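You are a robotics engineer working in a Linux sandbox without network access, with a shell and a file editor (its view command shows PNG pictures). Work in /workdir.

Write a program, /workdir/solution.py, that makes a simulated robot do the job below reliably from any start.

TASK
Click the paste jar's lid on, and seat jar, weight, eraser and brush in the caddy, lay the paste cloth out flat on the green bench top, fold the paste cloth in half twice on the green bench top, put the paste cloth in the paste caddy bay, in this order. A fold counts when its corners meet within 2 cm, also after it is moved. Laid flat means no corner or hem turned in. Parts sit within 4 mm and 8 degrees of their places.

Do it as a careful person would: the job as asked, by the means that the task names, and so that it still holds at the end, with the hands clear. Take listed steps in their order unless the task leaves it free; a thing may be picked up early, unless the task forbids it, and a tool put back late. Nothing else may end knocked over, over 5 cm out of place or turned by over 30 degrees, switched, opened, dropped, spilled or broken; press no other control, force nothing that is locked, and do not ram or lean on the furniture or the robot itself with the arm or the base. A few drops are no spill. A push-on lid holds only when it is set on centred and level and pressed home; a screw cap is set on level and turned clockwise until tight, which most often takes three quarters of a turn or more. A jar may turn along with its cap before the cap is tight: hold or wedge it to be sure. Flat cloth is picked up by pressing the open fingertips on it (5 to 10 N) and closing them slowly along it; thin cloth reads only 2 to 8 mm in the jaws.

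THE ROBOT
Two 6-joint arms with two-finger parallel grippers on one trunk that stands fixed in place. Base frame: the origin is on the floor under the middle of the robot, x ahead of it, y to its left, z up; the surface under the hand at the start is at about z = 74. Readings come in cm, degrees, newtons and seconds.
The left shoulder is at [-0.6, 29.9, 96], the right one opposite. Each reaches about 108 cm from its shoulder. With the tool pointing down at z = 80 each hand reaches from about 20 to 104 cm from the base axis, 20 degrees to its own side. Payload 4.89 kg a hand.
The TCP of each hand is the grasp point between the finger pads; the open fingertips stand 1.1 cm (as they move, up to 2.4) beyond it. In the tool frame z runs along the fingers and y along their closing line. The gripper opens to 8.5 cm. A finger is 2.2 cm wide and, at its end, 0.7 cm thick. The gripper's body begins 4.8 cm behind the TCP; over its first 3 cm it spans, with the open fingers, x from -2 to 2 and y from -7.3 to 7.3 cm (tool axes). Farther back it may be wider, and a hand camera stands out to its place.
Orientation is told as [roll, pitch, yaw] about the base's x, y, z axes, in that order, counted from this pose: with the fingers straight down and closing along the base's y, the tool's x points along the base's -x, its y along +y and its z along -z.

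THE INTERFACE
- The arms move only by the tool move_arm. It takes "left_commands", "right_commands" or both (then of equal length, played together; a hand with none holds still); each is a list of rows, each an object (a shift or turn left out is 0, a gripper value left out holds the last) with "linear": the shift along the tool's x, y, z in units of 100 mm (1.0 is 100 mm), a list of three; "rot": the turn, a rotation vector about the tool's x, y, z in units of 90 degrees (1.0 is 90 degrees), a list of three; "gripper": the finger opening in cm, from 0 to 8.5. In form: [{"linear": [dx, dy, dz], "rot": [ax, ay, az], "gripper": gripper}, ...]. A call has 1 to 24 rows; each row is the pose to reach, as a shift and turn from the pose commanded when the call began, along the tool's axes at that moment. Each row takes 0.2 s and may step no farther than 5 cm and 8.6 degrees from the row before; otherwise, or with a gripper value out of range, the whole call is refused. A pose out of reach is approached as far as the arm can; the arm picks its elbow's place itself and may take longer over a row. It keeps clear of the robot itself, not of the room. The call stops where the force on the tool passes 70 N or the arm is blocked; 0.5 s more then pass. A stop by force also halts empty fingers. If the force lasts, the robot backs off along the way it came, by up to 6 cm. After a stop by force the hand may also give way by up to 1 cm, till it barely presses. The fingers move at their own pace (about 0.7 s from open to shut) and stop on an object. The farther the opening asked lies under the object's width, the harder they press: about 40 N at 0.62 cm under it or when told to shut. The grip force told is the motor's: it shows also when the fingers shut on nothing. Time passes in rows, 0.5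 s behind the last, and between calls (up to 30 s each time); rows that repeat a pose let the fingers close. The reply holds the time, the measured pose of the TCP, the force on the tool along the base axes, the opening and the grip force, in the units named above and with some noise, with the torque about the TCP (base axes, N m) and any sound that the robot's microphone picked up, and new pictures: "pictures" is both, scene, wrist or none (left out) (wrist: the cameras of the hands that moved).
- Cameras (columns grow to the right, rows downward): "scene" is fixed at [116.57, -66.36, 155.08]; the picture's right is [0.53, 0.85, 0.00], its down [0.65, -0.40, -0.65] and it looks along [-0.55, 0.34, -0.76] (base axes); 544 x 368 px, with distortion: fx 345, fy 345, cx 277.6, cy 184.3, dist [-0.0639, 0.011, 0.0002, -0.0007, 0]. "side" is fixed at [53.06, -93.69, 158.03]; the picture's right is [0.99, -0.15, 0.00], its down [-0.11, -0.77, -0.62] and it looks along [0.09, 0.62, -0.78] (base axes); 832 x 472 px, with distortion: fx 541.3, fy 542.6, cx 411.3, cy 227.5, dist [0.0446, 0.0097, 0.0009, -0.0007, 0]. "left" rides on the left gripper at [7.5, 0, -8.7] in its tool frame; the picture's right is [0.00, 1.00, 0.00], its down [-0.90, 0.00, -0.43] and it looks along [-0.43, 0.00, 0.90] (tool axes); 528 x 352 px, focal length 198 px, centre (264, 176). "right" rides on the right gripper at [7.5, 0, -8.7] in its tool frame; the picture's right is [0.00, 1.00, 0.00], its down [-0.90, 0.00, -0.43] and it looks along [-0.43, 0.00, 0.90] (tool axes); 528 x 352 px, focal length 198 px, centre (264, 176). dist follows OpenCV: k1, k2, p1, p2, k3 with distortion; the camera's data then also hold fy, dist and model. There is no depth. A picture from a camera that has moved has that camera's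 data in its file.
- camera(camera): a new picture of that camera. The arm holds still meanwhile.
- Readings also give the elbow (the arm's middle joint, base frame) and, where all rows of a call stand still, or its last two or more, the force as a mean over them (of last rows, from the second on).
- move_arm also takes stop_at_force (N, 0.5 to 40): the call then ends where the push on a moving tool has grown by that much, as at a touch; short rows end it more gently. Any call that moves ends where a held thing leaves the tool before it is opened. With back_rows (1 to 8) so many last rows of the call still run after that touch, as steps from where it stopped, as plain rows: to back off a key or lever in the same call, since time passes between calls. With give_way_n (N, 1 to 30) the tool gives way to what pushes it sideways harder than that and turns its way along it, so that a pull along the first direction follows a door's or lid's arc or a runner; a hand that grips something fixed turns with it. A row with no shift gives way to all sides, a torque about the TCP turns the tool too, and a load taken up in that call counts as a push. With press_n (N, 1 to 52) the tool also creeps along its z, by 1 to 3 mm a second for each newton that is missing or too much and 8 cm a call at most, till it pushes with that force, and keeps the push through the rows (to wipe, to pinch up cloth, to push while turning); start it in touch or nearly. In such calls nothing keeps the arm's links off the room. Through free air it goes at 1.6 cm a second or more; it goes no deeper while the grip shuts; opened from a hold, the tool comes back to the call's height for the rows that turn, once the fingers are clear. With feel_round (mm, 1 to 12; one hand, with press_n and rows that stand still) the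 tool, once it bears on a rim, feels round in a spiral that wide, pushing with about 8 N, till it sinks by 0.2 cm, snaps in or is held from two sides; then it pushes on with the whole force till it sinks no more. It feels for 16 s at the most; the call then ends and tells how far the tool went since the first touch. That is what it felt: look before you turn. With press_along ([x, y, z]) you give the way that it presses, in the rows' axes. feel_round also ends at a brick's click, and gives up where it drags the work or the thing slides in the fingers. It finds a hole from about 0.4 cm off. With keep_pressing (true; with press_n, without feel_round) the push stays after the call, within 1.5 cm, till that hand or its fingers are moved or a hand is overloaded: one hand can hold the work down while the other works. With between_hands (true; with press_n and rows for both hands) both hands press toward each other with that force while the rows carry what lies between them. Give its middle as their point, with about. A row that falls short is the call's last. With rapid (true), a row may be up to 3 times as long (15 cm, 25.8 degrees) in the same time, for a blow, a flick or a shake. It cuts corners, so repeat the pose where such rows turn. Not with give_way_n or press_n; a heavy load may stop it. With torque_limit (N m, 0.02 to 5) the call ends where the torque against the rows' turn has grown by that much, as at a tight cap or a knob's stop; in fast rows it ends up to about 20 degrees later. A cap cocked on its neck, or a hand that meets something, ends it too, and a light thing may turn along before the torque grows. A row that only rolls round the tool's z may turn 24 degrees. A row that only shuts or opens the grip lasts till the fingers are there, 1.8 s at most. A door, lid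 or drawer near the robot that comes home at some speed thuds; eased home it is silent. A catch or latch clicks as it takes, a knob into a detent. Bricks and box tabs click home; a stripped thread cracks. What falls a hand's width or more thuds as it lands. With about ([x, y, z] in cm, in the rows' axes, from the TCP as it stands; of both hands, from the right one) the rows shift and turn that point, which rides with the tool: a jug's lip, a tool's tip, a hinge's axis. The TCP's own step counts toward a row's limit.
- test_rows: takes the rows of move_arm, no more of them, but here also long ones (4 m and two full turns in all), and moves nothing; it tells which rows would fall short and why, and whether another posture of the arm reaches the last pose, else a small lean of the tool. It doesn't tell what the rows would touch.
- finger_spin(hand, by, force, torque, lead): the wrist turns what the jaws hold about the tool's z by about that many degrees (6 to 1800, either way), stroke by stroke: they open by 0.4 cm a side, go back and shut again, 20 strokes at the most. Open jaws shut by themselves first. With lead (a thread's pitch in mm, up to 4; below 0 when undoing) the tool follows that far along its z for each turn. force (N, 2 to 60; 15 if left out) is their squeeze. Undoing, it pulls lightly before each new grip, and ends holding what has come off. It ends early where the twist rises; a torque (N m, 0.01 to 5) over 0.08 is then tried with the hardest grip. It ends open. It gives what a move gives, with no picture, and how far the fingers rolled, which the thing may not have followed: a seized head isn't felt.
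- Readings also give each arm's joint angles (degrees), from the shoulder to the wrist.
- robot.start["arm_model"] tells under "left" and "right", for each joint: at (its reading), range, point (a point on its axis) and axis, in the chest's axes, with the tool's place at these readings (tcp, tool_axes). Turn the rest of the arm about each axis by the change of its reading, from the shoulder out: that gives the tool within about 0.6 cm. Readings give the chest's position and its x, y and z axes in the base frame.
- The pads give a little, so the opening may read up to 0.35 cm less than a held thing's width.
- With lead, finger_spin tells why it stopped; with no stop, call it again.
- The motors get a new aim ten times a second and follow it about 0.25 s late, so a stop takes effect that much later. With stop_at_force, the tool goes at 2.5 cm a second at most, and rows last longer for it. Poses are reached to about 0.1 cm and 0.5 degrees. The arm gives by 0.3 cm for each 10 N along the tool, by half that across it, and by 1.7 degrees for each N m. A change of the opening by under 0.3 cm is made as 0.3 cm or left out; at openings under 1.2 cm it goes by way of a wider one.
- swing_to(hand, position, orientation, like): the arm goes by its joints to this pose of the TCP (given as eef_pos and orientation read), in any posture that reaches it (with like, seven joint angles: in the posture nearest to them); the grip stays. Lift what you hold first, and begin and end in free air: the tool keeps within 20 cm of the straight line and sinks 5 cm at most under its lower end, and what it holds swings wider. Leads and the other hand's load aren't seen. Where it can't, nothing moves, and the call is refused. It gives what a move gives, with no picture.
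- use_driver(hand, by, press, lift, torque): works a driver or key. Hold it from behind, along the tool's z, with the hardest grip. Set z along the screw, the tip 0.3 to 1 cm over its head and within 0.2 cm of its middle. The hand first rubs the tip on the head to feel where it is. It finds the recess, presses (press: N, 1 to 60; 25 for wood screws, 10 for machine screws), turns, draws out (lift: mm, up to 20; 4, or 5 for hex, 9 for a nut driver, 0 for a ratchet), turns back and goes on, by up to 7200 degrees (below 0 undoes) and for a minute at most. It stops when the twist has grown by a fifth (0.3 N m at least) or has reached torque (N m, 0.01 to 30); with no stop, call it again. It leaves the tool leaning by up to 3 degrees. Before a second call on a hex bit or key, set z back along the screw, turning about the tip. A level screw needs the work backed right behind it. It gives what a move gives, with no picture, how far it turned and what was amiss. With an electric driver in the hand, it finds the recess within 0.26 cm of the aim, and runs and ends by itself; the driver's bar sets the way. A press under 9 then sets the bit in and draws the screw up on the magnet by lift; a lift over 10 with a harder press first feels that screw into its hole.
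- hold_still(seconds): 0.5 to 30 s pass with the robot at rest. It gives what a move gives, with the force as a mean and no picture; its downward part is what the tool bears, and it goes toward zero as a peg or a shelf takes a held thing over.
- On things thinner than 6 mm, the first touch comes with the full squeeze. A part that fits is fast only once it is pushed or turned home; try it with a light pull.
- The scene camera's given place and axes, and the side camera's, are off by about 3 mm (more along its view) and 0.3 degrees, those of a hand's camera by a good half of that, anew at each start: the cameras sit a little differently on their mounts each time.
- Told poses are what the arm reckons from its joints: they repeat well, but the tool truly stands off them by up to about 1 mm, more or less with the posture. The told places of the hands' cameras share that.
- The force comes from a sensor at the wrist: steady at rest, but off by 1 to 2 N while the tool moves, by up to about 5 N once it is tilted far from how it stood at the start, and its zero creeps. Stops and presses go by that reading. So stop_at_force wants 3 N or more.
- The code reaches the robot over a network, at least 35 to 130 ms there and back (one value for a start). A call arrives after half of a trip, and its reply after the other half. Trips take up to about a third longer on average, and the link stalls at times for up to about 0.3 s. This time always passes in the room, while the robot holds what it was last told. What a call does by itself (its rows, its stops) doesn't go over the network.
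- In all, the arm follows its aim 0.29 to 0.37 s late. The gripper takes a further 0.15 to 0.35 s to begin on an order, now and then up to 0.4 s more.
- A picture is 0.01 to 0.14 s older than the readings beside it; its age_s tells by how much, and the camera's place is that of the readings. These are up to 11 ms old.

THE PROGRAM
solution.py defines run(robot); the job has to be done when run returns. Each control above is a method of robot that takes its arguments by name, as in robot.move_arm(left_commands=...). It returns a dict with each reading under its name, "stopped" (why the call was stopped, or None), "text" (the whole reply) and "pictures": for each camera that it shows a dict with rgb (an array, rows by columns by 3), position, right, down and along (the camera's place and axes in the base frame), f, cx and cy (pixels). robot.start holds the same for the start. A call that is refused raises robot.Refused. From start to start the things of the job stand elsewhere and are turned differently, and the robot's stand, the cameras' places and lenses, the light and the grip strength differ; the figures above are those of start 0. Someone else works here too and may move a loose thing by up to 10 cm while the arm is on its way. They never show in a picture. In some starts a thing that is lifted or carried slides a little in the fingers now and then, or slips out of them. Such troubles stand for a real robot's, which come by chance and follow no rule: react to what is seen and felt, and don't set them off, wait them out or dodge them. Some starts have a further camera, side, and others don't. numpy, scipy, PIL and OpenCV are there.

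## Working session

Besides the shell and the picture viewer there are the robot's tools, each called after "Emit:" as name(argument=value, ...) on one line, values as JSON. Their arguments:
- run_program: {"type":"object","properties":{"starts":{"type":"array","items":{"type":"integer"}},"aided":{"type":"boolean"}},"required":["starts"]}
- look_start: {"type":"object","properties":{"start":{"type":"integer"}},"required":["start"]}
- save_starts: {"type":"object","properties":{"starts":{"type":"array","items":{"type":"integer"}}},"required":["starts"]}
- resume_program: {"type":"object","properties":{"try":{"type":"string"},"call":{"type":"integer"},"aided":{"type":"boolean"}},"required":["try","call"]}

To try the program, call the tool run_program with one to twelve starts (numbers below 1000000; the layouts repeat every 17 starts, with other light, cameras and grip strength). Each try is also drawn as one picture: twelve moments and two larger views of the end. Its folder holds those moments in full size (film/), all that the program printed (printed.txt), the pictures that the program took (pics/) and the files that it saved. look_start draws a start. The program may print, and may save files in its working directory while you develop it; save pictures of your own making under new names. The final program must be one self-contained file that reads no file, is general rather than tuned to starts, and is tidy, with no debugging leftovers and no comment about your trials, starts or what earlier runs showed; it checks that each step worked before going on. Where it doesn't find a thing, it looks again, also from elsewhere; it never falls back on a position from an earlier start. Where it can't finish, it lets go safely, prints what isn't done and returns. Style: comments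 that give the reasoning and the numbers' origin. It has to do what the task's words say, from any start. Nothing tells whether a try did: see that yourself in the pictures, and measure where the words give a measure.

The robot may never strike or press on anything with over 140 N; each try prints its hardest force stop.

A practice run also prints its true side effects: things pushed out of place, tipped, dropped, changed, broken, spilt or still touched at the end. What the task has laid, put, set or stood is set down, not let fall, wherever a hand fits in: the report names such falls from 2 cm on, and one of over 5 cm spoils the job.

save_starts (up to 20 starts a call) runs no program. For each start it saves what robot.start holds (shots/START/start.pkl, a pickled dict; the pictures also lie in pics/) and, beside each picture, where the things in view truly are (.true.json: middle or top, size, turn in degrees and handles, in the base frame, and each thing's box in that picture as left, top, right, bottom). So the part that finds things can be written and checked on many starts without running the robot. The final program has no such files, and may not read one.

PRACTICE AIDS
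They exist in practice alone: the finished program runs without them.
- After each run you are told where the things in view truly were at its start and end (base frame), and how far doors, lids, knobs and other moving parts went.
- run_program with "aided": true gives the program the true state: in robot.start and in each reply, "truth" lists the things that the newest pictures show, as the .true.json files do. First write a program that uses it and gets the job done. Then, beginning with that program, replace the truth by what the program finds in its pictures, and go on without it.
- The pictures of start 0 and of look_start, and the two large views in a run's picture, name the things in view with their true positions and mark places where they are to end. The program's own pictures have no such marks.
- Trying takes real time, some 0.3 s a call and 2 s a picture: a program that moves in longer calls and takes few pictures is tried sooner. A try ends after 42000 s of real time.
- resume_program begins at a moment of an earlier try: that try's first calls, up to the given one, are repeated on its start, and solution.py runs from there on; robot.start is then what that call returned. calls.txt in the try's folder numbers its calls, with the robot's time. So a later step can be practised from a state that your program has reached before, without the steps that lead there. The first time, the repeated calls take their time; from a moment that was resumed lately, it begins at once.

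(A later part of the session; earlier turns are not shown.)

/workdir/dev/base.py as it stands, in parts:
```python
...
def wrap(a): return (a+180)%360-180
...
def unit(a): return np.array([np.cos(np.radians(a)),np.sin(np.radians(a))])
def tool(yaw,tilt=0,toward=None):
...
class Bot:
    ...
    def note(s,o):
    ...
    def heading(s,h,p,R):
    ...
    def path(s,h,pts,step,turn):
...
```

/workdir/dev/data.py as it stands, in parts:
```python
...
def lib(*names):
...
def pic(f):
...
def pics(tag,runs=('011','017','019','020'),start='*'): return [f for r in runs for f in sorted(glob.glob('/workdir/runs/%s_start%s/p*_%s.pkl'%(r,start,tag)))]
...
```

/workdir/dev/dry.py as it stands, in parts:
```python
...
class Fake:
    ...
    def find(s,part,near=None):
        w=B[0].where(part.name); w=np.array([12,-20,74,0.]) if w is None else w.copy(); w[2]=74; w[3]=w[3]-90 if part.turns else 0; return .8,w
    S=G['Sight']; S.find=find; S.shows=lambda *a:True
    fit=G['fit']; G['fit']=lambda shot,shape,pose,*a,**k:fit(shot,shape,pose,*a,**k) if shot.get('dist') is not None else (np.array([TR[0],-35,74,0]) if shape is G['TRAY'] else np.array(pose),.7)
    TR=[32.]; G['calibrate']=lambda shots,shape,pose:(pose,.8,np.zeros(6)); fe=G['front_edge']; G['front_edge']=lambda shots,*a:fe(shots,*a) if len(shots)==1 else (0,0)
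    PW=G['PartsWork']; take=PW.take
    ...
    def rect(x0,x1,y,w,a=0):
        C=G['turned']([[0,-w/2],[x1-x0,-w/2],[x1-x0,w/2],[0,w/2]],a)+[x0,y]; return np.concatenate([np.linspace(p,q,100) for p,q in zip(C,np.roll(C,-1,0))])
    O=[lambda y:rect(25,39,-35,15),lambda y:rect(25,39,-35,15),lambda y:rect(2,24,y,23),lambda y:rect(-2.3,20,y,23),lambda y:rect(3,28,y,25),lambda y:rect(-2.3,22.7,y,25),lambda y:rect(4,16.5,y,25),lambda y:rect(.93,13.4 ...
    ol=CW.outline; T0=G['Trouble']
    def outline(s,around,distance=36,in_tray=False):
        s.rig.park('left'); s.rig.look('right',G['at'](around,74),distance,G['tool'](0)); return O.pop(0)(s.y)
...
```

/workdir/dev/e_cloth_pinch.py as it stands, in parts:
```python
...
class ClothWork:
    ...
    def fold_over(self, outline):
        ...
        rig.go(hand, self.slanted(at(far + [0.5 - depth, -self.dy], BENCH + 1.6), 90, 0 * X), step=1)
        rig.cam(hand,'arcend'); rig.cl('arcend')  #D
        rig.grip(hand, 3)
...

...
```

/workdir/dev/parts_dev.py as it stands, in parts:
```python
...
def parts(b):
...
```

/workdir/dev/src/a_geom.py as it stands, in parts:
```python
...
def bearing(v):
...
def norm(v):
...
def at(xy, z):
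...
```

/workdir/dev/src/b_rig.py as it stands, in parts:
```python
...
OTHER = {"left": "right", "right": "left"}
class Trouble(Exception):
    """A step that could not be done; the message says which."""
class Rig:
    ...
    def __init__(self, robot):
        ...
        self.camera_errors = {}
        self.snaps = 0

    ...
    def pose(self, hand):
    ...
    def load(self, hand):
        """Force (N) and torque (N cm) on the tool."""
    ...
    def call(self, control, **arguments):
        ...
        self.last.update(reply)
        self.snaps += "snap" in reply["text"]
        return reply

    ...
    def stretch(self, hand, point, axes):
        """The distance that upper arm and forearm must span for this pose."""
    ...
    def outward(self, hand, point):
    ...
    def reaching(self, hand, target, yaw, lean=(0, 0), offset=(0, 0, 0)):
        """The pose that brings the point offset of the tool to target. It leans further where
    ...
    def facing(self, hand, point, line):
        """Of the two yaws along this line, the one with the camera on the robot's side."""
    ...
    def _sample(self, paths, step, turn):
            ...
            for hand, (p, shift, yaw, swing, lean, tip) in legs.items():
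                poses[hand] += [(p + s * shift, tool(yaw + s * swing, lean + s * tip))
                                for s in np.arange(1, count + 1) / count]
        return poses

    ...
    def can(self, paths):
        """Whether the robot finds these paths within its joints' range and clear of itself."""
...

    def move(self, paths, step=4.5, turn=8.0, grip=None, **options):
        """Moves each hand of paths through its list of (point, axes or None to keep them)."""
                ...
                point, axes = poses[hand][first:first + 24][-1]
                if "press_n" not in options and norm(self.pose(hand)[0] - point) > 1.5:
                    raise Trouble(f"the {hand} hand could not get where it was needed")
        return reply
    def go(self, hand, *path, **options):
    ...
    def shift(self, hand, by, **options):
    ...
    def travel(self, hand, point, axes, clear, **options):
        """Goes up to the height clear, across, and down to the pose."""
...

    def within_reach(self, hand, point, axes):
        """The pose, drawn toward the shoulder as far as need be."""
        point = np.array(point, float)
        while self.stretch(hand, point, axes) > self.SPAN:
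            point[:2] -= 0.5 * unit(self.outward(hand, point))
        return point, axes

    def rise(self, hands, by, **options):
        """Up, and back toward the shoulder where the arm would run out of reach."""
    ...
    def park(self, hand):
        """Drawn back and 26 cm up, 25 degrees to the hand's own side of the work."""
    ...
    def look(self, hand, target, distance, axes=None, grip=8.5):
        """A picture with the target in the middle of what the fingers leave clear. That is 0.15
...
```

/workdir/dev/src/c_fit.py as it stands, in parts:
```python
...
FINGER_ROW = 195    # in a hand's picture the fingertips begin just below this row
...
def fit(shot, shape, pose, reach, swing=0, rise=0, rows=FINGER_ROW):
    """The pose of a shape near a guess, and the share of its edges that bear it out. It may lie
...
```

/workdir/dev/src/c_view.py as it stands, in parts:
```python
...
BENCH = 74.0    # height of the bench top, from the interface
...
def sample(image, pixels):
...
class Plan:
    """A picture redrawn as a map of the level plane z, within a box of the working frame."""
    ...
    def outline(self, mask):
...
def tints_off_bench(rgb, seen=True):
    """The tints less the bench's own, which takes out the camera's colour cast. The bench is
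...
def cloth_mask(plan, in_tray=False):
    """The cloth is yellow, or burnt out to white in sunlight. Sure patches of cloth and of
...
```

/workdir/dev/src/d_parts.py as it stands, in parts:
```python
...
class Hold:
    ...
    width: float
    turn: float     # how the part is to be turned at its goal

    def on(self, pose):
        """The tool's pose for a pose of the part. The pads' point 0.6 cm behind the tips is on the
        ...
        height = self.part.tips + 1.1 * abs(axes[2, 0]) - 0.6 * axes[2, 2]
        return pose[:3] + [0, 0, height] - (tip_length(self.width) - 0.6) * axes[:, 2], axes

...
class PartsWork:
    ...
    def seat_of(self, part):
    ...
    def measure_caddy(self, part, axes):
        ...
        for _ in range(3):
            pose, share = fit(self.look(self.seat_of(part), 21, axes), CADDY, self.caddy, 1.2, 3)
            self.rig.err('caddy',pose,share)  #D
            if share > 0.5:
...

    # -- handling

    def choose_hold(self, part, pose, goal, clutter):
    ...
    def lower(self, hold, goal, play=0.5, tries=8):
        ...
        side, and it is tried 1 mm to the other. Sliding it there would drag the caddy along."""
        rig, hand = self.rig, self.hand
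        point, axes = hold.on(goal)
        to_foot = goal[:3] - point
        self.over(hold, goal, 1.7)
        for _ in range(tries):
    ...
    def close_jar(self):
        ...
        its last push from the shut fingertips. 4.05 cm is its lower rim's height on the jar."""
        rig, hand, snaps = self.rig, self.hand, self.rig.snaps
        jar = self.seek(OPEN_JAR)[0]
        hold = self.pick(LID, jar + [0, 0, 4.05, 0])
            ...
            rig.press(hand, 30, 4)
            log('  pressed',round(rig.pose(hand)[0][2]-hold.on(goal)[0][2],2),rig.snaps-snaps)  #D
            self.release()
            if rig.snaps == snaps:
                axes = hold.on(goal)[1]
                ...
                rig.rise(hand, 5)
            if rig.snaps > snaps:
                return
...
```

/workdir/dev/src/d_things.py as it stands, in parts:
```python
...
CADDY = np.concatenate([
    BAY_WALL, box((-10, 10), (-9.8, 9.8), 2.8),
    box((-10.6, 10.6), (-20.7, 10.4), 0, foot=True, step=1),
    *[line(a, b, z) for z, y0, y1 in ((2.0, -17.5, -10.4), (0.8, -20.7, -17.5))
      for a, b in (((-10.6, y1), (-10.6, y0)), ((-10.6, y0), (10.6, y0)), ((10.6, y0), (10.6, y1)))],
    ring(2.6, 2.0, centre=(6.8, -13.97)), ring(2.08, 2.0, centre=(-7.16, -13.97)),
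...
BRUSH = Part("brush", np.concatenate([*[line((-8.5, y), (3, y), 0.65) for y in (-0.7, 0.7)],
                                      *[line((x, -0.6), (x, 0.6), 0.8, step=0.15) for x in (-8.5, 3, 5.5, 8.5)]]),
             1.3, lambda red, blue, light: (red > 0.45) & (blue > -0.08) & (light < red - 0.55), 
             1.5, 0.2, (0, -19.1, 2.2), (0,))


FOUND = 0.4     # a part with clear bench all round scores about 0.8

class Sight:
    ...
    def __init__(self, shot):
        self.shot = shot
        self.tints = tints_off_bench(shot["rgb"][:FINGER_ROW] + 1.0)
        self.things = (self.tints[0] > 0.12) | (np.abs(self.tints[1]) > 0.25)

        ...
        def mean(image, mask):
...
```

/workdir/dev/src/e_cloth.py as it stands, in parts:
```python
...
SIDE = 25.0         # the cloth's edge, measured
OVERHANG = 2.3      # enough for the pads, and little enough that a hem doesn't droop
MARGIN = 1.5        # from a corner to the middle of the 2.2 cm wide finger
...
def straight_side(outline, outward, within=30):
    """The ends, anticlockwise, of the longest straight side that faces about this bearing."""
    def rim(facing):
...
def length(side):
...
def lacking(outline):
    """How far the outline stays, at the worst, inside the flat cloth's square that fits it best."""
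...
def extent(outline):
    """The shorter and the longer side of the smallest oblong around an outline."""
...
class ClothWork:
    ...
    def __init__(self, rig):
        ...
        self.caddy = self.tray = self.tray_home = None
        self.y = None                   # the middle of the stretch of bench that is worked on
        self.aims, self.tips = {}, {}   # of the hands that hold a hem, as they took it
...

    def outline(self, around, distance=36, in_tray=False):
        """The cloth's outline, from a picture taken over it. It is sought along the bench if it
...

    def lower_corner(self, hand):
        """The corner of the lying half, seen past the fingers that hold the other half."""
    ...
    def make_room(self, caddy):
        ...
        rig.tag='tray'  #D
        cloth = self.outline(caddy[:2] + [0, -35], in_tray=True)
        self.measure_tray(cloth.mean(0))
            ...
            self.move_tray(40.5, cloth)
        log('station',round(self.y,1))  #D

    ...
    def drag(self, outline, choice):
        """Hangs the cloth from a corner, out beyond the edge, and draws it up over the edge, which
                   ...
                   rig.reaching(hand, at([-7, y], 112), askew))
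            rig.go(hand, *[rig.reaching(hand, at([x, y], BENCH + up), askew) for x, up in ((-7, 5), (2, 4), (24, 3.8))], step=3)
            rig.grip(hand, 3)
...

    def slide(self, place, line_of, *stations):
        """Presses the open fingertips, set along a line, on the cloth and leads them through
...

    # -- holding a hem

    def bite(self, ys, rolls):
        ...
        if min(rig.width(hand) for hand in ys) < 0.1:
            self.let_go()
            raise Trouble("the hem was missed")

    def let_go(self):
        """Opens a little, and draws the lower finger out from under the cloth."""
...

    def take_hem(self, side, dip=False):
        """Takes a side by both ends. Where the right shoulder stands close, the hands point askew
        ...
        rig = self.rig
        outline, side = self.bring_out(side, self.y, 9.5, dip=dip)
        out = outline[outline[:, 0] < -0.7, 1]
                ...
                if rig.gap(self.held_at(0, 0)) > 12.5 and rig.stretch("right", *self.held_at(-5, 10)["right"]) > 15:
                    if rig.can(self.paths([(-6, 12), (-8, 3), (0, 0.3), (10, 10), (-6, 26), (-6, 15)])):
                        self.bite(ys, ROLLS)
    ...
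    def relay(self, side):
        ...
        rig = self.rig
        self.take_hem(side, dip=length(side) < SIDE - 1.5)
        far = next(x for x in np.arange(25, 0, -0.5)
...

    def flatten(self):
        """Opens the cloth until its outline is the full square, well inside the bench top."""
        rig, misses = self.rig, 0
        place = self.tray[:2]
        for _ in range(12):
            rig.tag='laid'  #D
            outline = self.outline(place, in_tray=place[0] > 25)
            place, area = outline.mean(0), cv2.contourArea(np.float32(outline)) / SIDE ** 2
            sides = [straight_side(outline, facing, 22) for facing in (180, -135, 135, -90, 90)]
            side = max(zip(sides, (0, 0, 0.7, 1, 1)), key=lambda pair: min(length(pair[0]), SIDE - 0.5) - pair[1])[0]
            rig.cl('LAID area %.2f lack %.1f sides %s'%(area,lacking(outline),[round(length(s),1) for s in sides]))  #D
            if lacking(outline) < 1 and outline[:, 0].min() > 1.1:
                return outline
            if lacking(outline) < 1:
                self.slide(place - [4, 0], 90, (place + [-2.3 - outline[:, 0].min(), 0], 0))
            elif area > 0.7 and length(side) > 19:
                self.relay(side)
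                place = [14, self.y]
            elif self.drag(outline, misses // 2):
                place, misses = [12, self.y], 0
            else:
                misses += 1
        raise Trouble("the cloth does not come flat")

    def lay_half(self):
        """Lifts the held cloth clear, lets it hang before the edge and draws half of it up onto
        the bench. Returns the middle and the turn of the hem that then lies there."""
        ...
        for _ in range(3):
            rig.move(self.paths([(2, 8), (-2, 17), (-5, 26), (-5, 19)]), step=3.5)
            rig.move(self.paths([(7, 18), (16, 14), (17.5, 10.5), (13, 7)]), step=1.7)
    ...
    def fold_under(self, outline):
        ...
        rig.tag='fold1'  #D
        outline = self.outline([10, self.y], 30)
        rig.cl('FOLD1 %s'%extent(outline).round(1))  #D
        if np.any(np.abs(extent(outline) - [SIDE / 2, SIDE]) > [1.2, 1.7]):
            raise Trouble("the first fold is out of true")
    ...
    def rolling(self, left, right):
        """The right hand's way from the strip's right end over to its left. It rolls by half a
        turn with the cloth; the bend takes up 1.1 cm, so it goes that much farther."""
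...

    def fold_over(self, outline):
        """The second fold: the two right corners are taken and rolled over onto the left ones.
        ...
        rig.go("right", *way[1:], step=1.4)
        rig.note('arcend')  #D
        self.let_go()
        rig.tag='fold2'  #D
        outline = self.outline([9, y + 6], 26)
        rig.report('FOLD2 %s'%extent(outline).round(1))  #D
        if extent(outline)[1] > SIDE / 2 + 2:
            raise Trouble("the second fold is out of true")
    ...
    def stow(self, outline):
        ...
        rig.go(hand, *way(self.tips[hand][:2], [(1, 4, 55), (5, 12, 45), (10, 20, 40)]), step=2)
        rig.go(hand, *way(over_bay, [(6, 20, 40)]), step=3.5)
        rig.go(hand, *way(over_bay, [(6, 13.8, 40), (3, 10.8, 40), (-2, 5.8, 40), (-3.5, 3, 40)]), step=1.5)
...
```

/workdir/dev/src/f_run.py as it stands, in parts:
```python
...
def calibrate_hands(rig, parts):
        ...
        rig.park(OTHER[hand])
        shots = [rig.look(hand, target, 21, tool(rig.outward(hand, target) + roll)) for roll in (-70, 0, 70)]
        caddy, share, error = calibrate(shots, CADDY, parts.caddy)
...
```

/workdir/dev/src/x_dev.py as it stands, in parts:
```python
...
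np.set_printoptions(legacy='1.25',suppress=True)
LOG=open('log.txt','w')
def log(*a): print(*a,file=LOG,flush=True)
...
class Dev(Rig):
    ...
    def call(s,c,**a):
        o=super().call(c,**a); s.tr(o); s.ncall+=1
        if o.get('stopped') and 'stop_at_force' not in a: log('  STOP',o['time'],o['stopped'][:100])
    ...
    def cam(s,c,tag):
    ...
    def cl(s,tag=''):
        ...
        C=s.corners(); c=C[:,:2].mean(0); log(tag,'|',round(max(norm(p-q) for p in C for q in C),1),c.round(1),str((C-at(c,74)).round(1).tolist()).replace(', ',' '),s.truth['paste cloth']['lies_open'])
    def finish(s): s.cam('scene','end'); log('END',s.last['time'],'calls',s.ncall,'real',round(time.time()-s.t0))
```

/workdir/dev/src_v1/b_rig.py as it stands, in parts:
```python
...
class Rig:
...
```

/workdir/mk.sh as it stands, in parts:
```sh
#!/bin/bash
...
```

View /workdir/dev/m1.png

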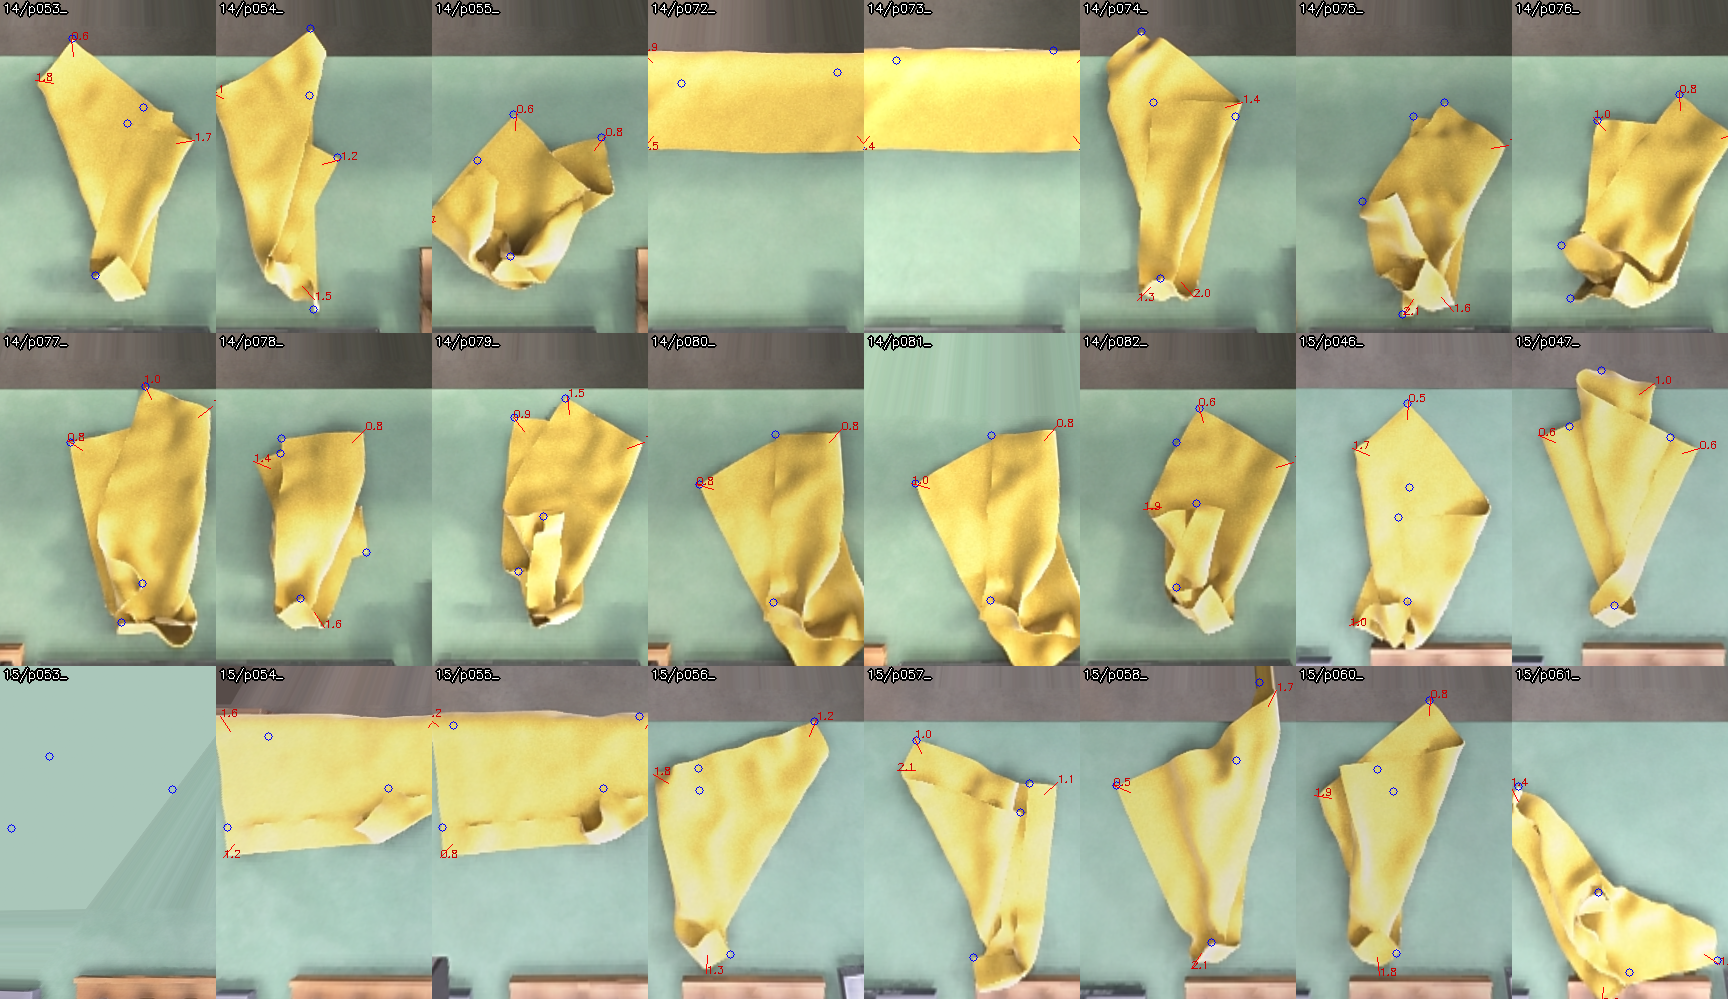

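```bash
cd /workdir
python3 - <<'E'
p='dev/src/b_rig.py'; s=open(p).read()
s=s.replace('''                poses[hand] += [(p + s * shift, tool(yaw + s * swing, lean + s * tip))
                                for s in np.arange(1, count + 1) / count]
''','''                # A turn on the way may swing the wrist out of reach, though both ends are within it.
                poses[hand] += [self.within_reach(hand, p + s * shift, tool(yaw + s * swing, lean + s * tip), 0.7)
                                for s in np.arange(1, count) / count] + [now[hand]]
''')
s=s.replace('''    def within_reach(self, hand, point, axes):
        """The pose, drawn toward the shoulder as far as need be."""
        point = np.array(point, float)
        while self.stretch(hand, point, axes) > self.SPAN:
            point[:2] -= 0.5 * unit(self.outward(hand, point))
''','''    def within_reach(self, hand, point, axes, beyond=0):
        """The pose, drawn toward the shoulder as far as need be."""
        point = np.array(point, float)
        while self.stretch(hand, point, axes) > self.SPAN + beyond:
            point[:2] -= 0.1 * unit(self.outward(hand, point))
''')
s=s.replace('''                if "press_n" not in options and norm(self.pose(hand)[0] - point) > 1.5:
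''','''                if "press_n" not in options and norm(self.pose(hand)[0] - point) > 1: log('  OFF',hand,(self.pose(hand)[0] - point).round(1),reply['time'],self.load(hand)[0].round())  #D
                if "short by" in reply["text"] and norm(self.pose(hand)[0] - point) > 1:
''')
s=s.replace("def move(self, paths, step=4.5,","def move(self, paths, step=4.2,")
open(p,'w').write(s)

p='dev/src/d_things.py'; s=open(p).read()
s=s.replace("(light < red - 0.55), \n","(light < red - 0.55),\n")
s=s.replace('''        self.tints = tints_off_bench(shot["rgb"][:FINGER_ROW] + 1.0)
''','''        self.tints = tints_off_bench(shot["rgb"][:FINGER_ROW] + 1.0)
''')
s=s.replace('''FOUND = 0.4 ''','''def brush_slip(shot, spine):
    """How far the held brush has shifted along itself, by where its handle shows between the
    fingers. spine gives the points of its top at distances from its middle, as they should be."""
    marks, slips = np.arange(-12, 12, 0.2), np.arange(-10, 10, 0.2)
    pixels = project(shot, spine(marks))
    red = BRUSH.colour(*sample(np.dstack(tints_off_bench(shot["rgb"] + 1.0)), pixels).T)
    handle = np.abs(marks - slips[:, None] + 2.75) < 5.75
    return slips[((red != handle) & (pixels[:, 1] > 0)).sum(1).argmin()]


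FOUND = 0.4 ''').replace("(0,))\n\n\ndef brush","(0,))\n\n\ndef brush")
open(p,'w').write(s)
E
cat > /tmp/b.py <<'E'
import sys; sys.path.insert(0,'/workdir/dev')
from data import *
G=lib('a_geom','b_rig','c_view','c_fit','d_things'); globals().update(G)
for f in pics('caddy_brush',('021',)):
    q=pickle.load(open(f,'rb')); pt,ax=q['hand'][1]; 
    for sg in (1,-1):
        print(f[-30:],sg,round(brush_slip(q,lambda m:pt+np.stack([sg*m,0*m,0*m+2.4-1.1],1)@ax.T),1))
for f in pics('fold1',('021','020')) +pics('fold2',('020',)):
    p=pic(f); c=p['corners'].mean(0); out=[]
    for z in (74.2,74.8):
        P=Plan(p,(-6,c[1]-24),(30,c[1]+24),z); m=cloth_mask(P); out.append(np.sort(cv2.minAreaRect(np.float32(P.outline(m)))[1]).round(1))
    C=p['corners']; print(p['name'],out,round(p['position'][2]-74),np.sort([norm(a-b) for k,a in enumerate(C) for b in C[:k]]).round(1))
E
python3 /tmp/b.py
```

```text
1_start14/p038_caddy_brush.pkl 1 -0.0
1_start14/p038_caddy_brush.pkl -1 5.2
1_start14/p040_caddy_brush.pkl 1 -0.2
1_start14/p040_caddy_brush.pkl -1 5.4
1_start15/p041_caddy_brush.pkl 1 5.4
1_start15/p041_caddy_brush.pkl -1 -0.0
1_start16/p038_caddy_brush.pkl 1 5.4
1_start16/p038_caddy_brush.pkl -1 -0.0
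21_start6/p038_caddy_brush.pkl 1 -3.0
21_start6/p038_caddy_brush.pkl -1 8.2
021/15/p073_fold1 [array([13.3, 26.8]), array([13.1, 26.4])] 30 [ 0.3  1.3 25.  25.  25.4 25.4]
020/10/p016_fold1 [array([13.2, 26.3]), array([12.9, 25.9])] 31 [ 0.3  0.4 25.2 25.4 25.5 25.7]
020/11/p012_fold1 [array([13.6, 26.4]), array([13.2, 26. ])] 31 [ 0.3  1.  24.4 24.4 24.9 24.9]
020/8/p026_fold1 [array([13.6, 26.6]), array([13.2, 26.2])] 31 [ 1.   1.4 24.5 24.7 24.9 25.1]
020/10/p023_fold2 [array([13.5, 13.9]), array([13.2, 13.6])] 27 [0.3 0.5 1.4 1.6 1.6 1.8]
020/11/p019_fold2 [array([13.7, 14.6]), array([13.4, 14.3])] 27 [0.3 1.3 1.3 1.5 1.8 1.9]
```

```bash
cd /workdir; python3 - <<'E'
p='dev/src/d_parts.py'; s=open(p).read()
s=s.replace('''    turn: float     # how the part is to be turned at its goal
''','''    turn: float     # how the part is to be turned at its goal
    slip: float = 0     # how far the part has shifted along its x in the jaws
''')
s=s.replace('''        return pose[:3] + [0, 0, height] - (tip''','''        return pose[:3] + at(-self.slip * unit(pose[3]), height) - (tip''')
s=s.replace('''            pose, share = fit(self.look(self.seat_of(part), 21, axes), CADDY, self.caddy, 1.2, 3)
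''','''            shot = self.look(self.seat_of(part), 21, axes)
            if part is BRUSH:
                self.check_brush(shot)
            pose, share = fit(shot, CADDY, self.caddy, 1.2, 3)
''')
s=s.replace('''    # -- handling
''','''    def check_brush(self, shot):
        """The jaws centre the other parts, but the brush can be held anywhere along its handle."""
        point, axes = self.held.on(np.zeros(4))
        here, now = self.rig.pose(self.hand)
        slip = brush_slip(shot, lambda x: here + (np.outer(x, [1, 0, 0]) + [0, 0, BRUSH.height] - point) @ axes @ now.T)
        log('slip',round(slip,1))  #D
        if abs(slip) > 1.2:
            self.held.slip += slip
            raise Trouble("the brush is not held by its middle")

    # -- handling
''')
s=s.replace('''        rig, hand, snaps = self.rig, self.hand, self.rig.snaps
        jar =''','''        rig, hand = self.rig, self.hand
        if rig.snapped:
            return
        jar =''')
s=s.replace("rig.snaps-snaps","rig.snapped").replace("if rig.snaps == snaps:","if not rig.snapped:").replace("if rig.snaps > snaps:","if rig.snapped:")
open(p,'w').write(s)
p='dev/src/b_rig.py'; s=open(p).read()
s=s.replace("self.snaps = 0","self.snapped = False").replace('self.snaps += "snap"','self.snapped |= "snap"')
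open(p,'w').write(s)

p='dev/src/e_cloth.py'; s=open(p).read()
s=s.replace("OVERHANG = 2.3      # enough for the pads, and little enough that a hem doesn't droop","OVERHANG = 1.8      # enough for the pads; from about 2.2 cm on a hem droops\nINSET = 2.2         # from the bench's edge to a hem that is to lie well on the top")
a=s.index("    def outline(self"); b=s.index("    def lower_corner")
s=s[:a]+'''    def outline(self, around, distance=36, height=0.2, in_tray=False):
        """The cloth's outline, from a picture taken over it and mapped at the height of its rim.
        It is sought along the bench if it isn't where it is expected."""
        self.rig.park("left")
        for place in np.array([around, (14, -35), (32, -35), (14, -65), (14, -5), (32, -5)], float):
            for _ in range(3):
                shot = self.rig.look("right", at(place, BENCH), distance, tool(0))
                plan = Plan(shot, (max(-6, place[0] - 24), place[1] - 30), place + [20, 30], BENCH + height)
                mask = cloth_mask(plan, in_tray)
                if mask.sum() < 50 * plan.scale ** 2:
                    break
                outline = plan.outline(mask)
                middle = (outline.min(0) + outline.max(0)) / 2
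                if norm(middle - place) < 6:
                    return outline
                place = middle.clip((5, -80), (45, 5))
        raise Trouble("the cloth was not found")

'''+s[b:]
a=s.index("    def slide(self"); b=s.index("    # -- holding a hem")
s=s[:a]+'''    def slide(self, side, depth, x, y, askew=0):
        """Presses the open fingertips on the cloth, depth behind a side, and leads that side to
        face the robot, its nearer end at x and its middle at y. The pads hold the cloth better
        than the bench does, and it follows their turn by 95 percent. In a wide turn it swings
        out over the edge, to keep its far corners off what stands behind."""
        rig, along = self.rig, bearing(side[1] - side[0])
        turn = wrap(askew - 90 - along) / 0.95
        place = side.mean(0) + depth * unit(along + 90)
        to = np.array([x + length(side) / 2 * abs(unit(askew)[1]), y]) + depth * unit(askew)
        via = (place + to) / 2 - [7 * unit(turn)[1] ** 4, 0]
        yaw = rig.facing("right", place, along + 90 + turn / 2) - turn / 2
        rig.travel("right", at(place, BENCH + 4), tool(yaw), BENCH + 9, grip=8.5)
        rig.shift("right", [0, 0, -3.8], step=1, stop_at_force=3.5)
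        height = rig.pose("right")[0][2]
        rig.go("right", (at(via, height), tool(yaw + turn / 2)), (at(to, height), tool(yaw + turn)), step=1.2, turn=4, press_n=4)
        rig.rise("right", 6)

    def bring_out(self, side, y, depth, askew=0):
        """Slides a side out over the edge, and returns the outline and the side as they then lie.
        Turned askew, only one end stands out. A drooping hem looks shorter from above than it is,
        so the last slide always starts from on the bench, where the hem can be measured."""
        for _ in range(6):
            ready = side[:, 0].min() > 0.2 and abs(wrap(bearing(side[1] - side[0]) + 90 - askew)) < 20
            self.slide(side, depth, -OVERHANG if ready else 1.5, y, askew)
            self.rig.tag='out'  #D
            outline = self.outline([1.2 * depth, y], 36 if depth > 7 else 28)
            side = straight_side(outline, 180 + askew, 20)
            self.rig.cl('out %s %s'%(ready,side.round(1).tolist()))  #D
            ends = side[:, 0] if askew == 0 else side[:, 0].min()
            if ready and np.abs(ends + OVERHANG).max() < 0.7:
                return outline, side
        raise Trouble("the cloth does not slide as it should")

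'''+s[b:]
s=s.replace("def take_hem(self, side, dip=False):","def take_hem(self, side):").replace("self.bring_out(side, self.y, 9.5, dip=dip)","self.bring_out(side, self.y, 9.5)")
s=s.replace("self.take_hem(side, dip=length(side) < SIDE - 1.5)","self.take_hem(side)")
s=s.replace("(10, 10), (-6, 26), (-6, 15)]","(10, 10), (-5, 26), (-5, 15)]").replace("(-5, 26), (-5, 19)]","(-4.5, 26), (-4.5, 19)]")
s=s.replace('''        self.let_go()
        rig.park("left")
        self.slide([8, self.y], 90, ([16.5, self.y], 0))
''','''        self.let_go()
''')
a=s.index("    def flatten(self"); b=s.index("    def lay_half")
s=s[:a]+'''    def flatten(self):
        """Opens the cloth until its outline is the full square, well inside the bench top. A heap
        is combed over the edge; that leaves it to chance whether the flaps open, so it is done as
        often as need be. Once it is mostly open, it is hung from its best side and laid anew."""
        rig, misses = self.rig, 0
        for _ in range(40):
            rig.tag='laid'  #D
            in_tray = self.place[0] > 25
            outline = self.outline(self.place, 36, 0.6 if in_tray else 0.2, in_tray)
            self.place, area = outline.mean(0), cv2.contourArea(np.float32(outline)) / SIDE ** 2
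            sides = [straight_side(outline, facing, 22) for facing in (180, -135, 135, -90, 90)]
            side = max(zip(sides, (0, 0, 0, 1, 1)), key=lambda pair: min(length(pair[0]), SIDE - 1.5) - pair[1])[0]
            rig.cl('LAID area %.2f lack %.1f sides %s'%(area,lacking(outline),[round(length(s),1) for s in sides]))  #D
            if area < 0.65 or length(side) < 17:
                misses = 0 if self.drag(outline, misses // 2) else misses + 1
            elif outline[:, 0].min() < 1.1:
                self.slide(side, 9.5, INSET, self.y)
            elif lacking(outline) < 1:
                return outline
            else:
                self.relay(side)
            if not misses:
                self.place = np.array([13, self.y])
        raise Trouble("the cloth does not come flat")

'''+s[b:]
s=s.replace('''        self.y = None                   # the middle''','''        self.place = None               # where the cloth is expected
        self.y = None                   # the middle''')
s=s.replace("cloth = self.outline(caddy[:2] + [0, -35], in_tray=True)","cloth = self.outline(caddy[:2] + [0, -35], 36, 0.6, in_tray=True)")
s=s.replace('''        log('station',''','''        self.place = self.tray[:2]
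        log('station',''')
s=s.replace("outline = self.outline([10, self.y], 30)","outline = self.outline([10, self.y], 30, 0.8)")
s=s.replace("np.abs(extent(outline) - [SIDE / 2, SIDE]) > [1.2, 1.7]","np.abs(extent(outline) - [SIDE / 2 + 0.6, SIDE + 1]) > [1, 1.3]")
s=s.replace("outline = self.outline([9, y + 6], 26)","outline = self.outline([9, y + 6], 26, 0.8)").replace("extent(outline)[1] > SIDE / 2 + 2:","extent(outline)[1] > SIDE / 2 + 2.3:")
s=s.replace('''            rig.go(hand, *[rig.reaching(hand, at([x, y], BENCH + up)''','''            rig.cam('scene','hang'); rig.cl('  hang')  #D
            rig.go(hand, *[rig.reaching(hand, at([x, y], BENCH + up)''')
open(p,'w').write(s)
p='dev/src/x_dev.py'; s=open(p).read()
s=s.replace("        o=super().call(c,**a);","        if s.last['time']>LIMIT: raise RuntimeError('dev time limit')\n        o=super().call(c,**a);").replace("LOG=open","LIMIT=750\nLOG=open").replace("def finish(s): s.cam","def finish(s):\n        global LIMIT; LIMIT=1e9; s.cam")
open(p,'w').write(s)
p='dev/dry.py'; s=open(p).read()
s=s.replace("def outline(s,around,distance=36,in_tray=False)","def outline(s,around,distance=36,height=0,in_tray=False)")
s=s.replace("lambda y:rect(2,24,y,23),lambda y:rect(-2.3,20,y,23),lambda y:rect(3,28,y,25),lambda y:rect(-2.3,22.7,y,25)","lambda y:rect(-1,22,y,23,40),lambda y:rect(2,24,y,23),lambda y:rect(-1.8,20,y,23),lambda y:rect(-1,24,y,25),lambda y:rect(3,28,y,25),lambda y:rect(-1.8,22.7,y,25)").replace("rect(.93,13.4","rect(1.43,13.9").replace("lambda y:rect(-.7,11.8,y+6,12.5,15)","lambda y:rect(3,15.5,y+6,12.5,15),lambda y:rect(-.2,12.3,y+6,12.5,15)").replace("    TR=[32.];","    G['brush_slip']=lambda shot,sp:sp(np.arange(3.)).sum()*0; TR=[32.];")
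open(p,'w').write(s)
E
./mk.sh; python3 dev/dry.py 0 7 11 | cut -c1-330
```

```text
0 [-84.  -0.] [-25. -60.] time 356 calls 258 pics 63
   | station -35.2 | bite [('r', -40, [0.0, 0.0, 0.0], 0.15), ('l', -40, [0.0, 0.0, 0.0], 0.15)] | far 20.0 | bite [('r', -40, [0.0, 0.0, 0.0], 0.15), ('l', -20.0, [0.0, 0.0, 0.0], 0.15)] | bite [('r', -15.0, [0.0, 0.0, 0.0], 0.15)] | bite [('r', 0, [0.0, 0.0, 0.0], 0.15)]
   out left gap -11.9 [-6.0, -22.0, 82.0] ('body', 'w2')
   fold1 left gap -11.8 [1.0, -23.0, 89.0] ('body', 'w2')
   out right short -8.4 [-5.0, -44.0, 86.0] 
7 [-83. -16.] [-24. -76.] time 349 calls 258 pics 63
   | station -35.2 | bite [('r', 0, [0.0, 0.0, 0.0], 0.15), ('l', 0.0, [0.0, 0.0, 0.0], 0.15)] | far 25.0 | bite [('r', 0, [0.0, 0.0, 0.0], 0.15), ('l', 0.0, [0.0, 0.0, 0.0], 0.15)] | bite [('r', -15.0, [0.0, 0.0, 0.0], 0.15)] | bite [('r', 0, [0.0, 0.0, 0.0], 0.15)]
   out right roll 173.9 [-6.0, -44.0, 86.0] 
   out right span 82.1 [36.0, 4.0, 96.0] 
Stopped, as the brush is out of reach. Not done: seat the brush; lay the cloth out, fold it twice and put it in the bay; put the tray back.
11 [-58.  -4.] [-57. -88.] time 148 calls 146 pics 49
   | TROUBLE the brush is out of reach | TROUBLE the brush is out of reach | TROUBLE the brush is out of reach | TROUBLE the brush is out of reach | ABORT the brush is out of reach
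   cal right span 83.6 [27.0, -18.0, 87.0] 
```

```bash
cd /workdir; python3 - <<'E'
p='dev/src/e_cloth.py'; s=open(p).read()
a=s.index("    def fold_over(self"); b=s.index("        rig.note('arcend')")
s=s[:a]+'''    def roller(self, askew):
        """The hand that can do the second fold, and the y at which it can."""
        for y in np.arange(self.y, -5, 4):
            right = np.array([-OVERHANG, y - SIDE / 2])
            aim, way = self.rolling(right + SIDE * unit(90 + askew), right)
            back = way[0][0] - at(6 * unit(aim), 0) - [0, 1.5, 0]
            for hand in sorted(OTHER, key=lambda hand: abs(self.rig.heading(hand, *way[3]) - aim)):
                self.rig.park(OTHER[hand])
                if self.rig.can({hand: [(back + [0, 0, 10], way[0][1]), (back, way[0][1]), *way]}):
                    return hand, y
                log('  strip',hand,y,self.rig.why[:200])  #D
        raise Trouble("neither hand can do the second fold")

    def fold_over(self, outline):
        """The second fold: the two right corners are taken and rolled over onto the left ones.
        The strip lies 15 degrees askew, so that only they overhang."""
        rig, askew = self.rig, -15
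        hand, y = self.roller(askew)
        left, right = self.bring_out(straight_side(outline, 180), y, 5.5, askew)[1]
        aim, way = self.rolling(left, right)
        self.aims = {hand: aim}
        rig.park(OTHER[hand])
        self.bite({hand: right[1] + MARGIN}, {hand: -90})
        rig.go(hand, *way[1:], step=1.4)
'''+s[b:]
s=s.replace("""The right hand's way from the strip's right end""","""A hand's way from the strip's right end""")
s=s.replace("rig.go(hand, *way(over_bay, [(6, 20, 40)]), step=3.5)","rig.go(hand, rig.within_reach(hand, *way(over_bay, [(6, 20, 40)])[0]), step=3.5)")
s=s.replace("rig.note('arcend')","rig.cam(hand,'arcend'); rig.cl('arcend')")
open(p,'w').write(s)
p='dev/src/f_run.py'; s=open(p).read()
s=s.replace("shots = [rig.look(hand, target, 21, tool(rig.outward(hand, target) + roll)) for roll in (-70, 0, 70)]","distance = 21 if hand == parts.hand else 32\n        shots = [rig.look(hand, target, distance, tool(rig.outward(hand, target) + roll)) for roll in (-70, 0, 70)]")
open(p,'w').write(s)
p='dev/dry.py'; s=open(p).read()
s=s.replace("w[3]=w[3]-90 if part.turns else 0","w[3]=w[3] if part.turns else 0")
open(p,'w').write(s)
E
./mk.sh; python3 dev/dry.py 0 7 10 11 | cut -c1-330; tail -12 runs/020_start8/log.txt | cut -c1-200
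```

```text
0 [-84.  -0.] [-25. -60.] time 359 calls 261 pics 63
   | station -35.2 | bite [('r', -40, [0.0, 0.0, 0.0], 0.15), ('l', -40, [0.0, 0.0, 0.0], 0.15)] | far 20.0 | bite [('r', -40, [0.0, 0.0, 0.0], 0.15), ('l', -20.0, [0.0, 0.0, 0.0], 0.15)] | bite [('l', -15.0, [0.0, 0.0, 0.0], 0.15)] | bite [('r', 0, [0.0, 0.0, 0.0], 0.15)]
   out left gap -7.5 [-6.0, -44.0, 86.0] ('body', 'upper')
   fold1 left gap -11.8 [1.0, -23.0, 89.0] ('body', 'w2')
7 [-83. -16.] [-24. -76.] time 359 calls 262 pics 63
   | station -35.2 | bite [('r', 0, [0.0, 0.0, 0.0], 0.15), ('l', 0.0, [0.0, 0.0, 0.0], 0.15)] | far 25.0 | bite [('r', 0, [0.0, 0.0, 0.0], 0.15), ('l', 0.0, [0.0, 0.0, 0.0], 0.15)] | bite [('l', -15.0, [0.0, 0.0, 0.0], 0.15)] | bite [('r', 0, [0.0, 0.0, 0.0], 0.15)]
   out right span 81.3 [36.0, 4.0, 90.0] 
10 [-52.  -9.] [-52. -93.] time 359 calls 251 pics 63
   | station -61.3 | bite [('r', 0, [0.0, 0.0, 0.0], 0.15), ('l', 0.0, [0.0, 0.0, 0.0], 0.15)] | far 25.0 | bite [('r', 0, [0.0, 0.0, 0.0], 0.15), ('l', 0.0, [0.0, 0.0, 0.0], 0.15)] | bite [('l', -15.000000000000014, [0.0, 0.0, 0.0], 0.15)] | bite [('l', 0, [0.0, 0.0, 0.0], 0.15)]
11 [-58.  -4.] [-57. -88.] time 361 calls 251 pics 63
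   | station -61.3 | bite [('r', 0, [0.0, 0.0, 0.0], 0.15), ('l', 0.0, [0.0, 0.0, 0.0], 0.15)] | far 25.0 | bite [('r', 0, [0.0, 0.0, 0.0], 0.15), ('l', 0.0, [0.0, 0.0, 0.0], 0.15)] | bite [('l', -15.000000000000014, [0.0, 0.0, 0.0], 0.15)] | bite [('l', 0, [0.0, 0.0, 0.0], 0.15)]
   close_eraser left wall 17.3 [14.0, 9.0, 87.0] 
   caddy_eraser left wall 17.3 [14.0, 9.0, 84.0] 
take -47.8 -21.8
bite t 252.6 right [ -3.1 -45.9  75.5] 70 [ 56. -21.] F [-0.1, 6.7, -6.9] w 0.87
bite t 252.6 left [ -3.  -23.   75.7] -105 [ 58. -16.] F [0.1, -1.0, 1.5] w 0.21
bitten #121 [[21.5 -22.2 0.1] [21.9 -47.3 0.1] [-2.9 -47.2 0.7] [-3.1 -23.7 1.6]] 0.94 1.6
hang #123 [[-8.7 -22.5 -2.4] [-6.3 -46.6 -2.3] [-8.8 -47.1 20.5] [-9.0 -23.7 20.9]] 0.16 21.0
half #125 [[3.2 -22.1 0.1] [2.9 -47.1 0.5] [5.3 -47.1 5.0] [5.0 -23.7 5.6]] 0.5 5.6
lower corners [[3.2, -22.0], [2.8, -46.6]]
down #129 [[3.1 -22.1 0.1] [2.9 -47.1 0.5] [2.9 -46.7 2.2] [3.0 -23.3 2.9]] 0.48 2.9
FOLD1 #135 [[2.9 -22.1 0.1] [3.0 -47.2 0.6] [2.3 -46.8 1.1] [2.4 -22.3 1.4]] 0.48 1.8
strip [  4.  -15.3] [ -3.  -40.3] #141 [[4.1 -16.1 0.1] [-2.7 -40.3 0.2] [-3.2 -39.7 0.8] [3.7 -16.1 1.2]] 0.52 1.7
  SHORT 290.5 right hand out of reach, approached as far as the arm can: row 22 (row 22: the arm would meet the robot's body; short by 2.3 cm and 0.0 degrees)
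ABORT the right hand could not get where it was needed
```

```bash
cd /workdir; sed -i 's/- at(6 \* unit(aim), 0) - \[0, 1.5, 0\]/- at(6 * unit(aim), 0) - [0, 3, 0]/; s/key=lambda hand: abs(self.rig.heading(hand, \*way\[3\]) - aim)):/key=lambda hand: abs(self.rig.heading(hand, *way[3]))):/' dev/src/e_cloth.py; ./mk.sh; python3 dev/dry.py 1 10 | cut -c1-330
```

```text
1 [-53.   1.] [-52. -83.] time 342 calls 245 pics 63
   | station -61.3 | bite [('r', 0, [0.0, 0.0, 0.0], 0.15), ('l', 0.0, [0.0, 0.0, 0.0], 0.15)] | far 25.0 | bite [('r', 0, [0.0, 0.0, 0.0], 0.15), ('l', 0.0, [0.0, 0.0, 0.0], 0.15)] | bite [('r', -15.000000000000014, [0.0, 0.0, 0.0], 0.15)] | bite [('l', 0, [0.0, 0.0, 0.0], 0.15)]
   laid right short -15.7 [-10.0, -71.0, 87.0] 
10 [-52.  -9.] [-52. -93.] time 350 calls 247 pics 63
   | station -61.3 | bite [('r', 0, [0.0, 0.0, 0.0], 0.15), ('l', 0.0, [0.0, 0.0, 0.0], 0.15)] | far 25.0 | bite [('r', 0, [0.0, 0.0, 0.0], 0.15), ('l', 0.0, [0.0, 0.0, 0.0], 0.15)] | bite [('r', -15.000000000000014, [0.0, 0.0, 0.0], 0.15)] | bite [('l', 0, [0.0, 0.0, 0.0], 0.15)]
```

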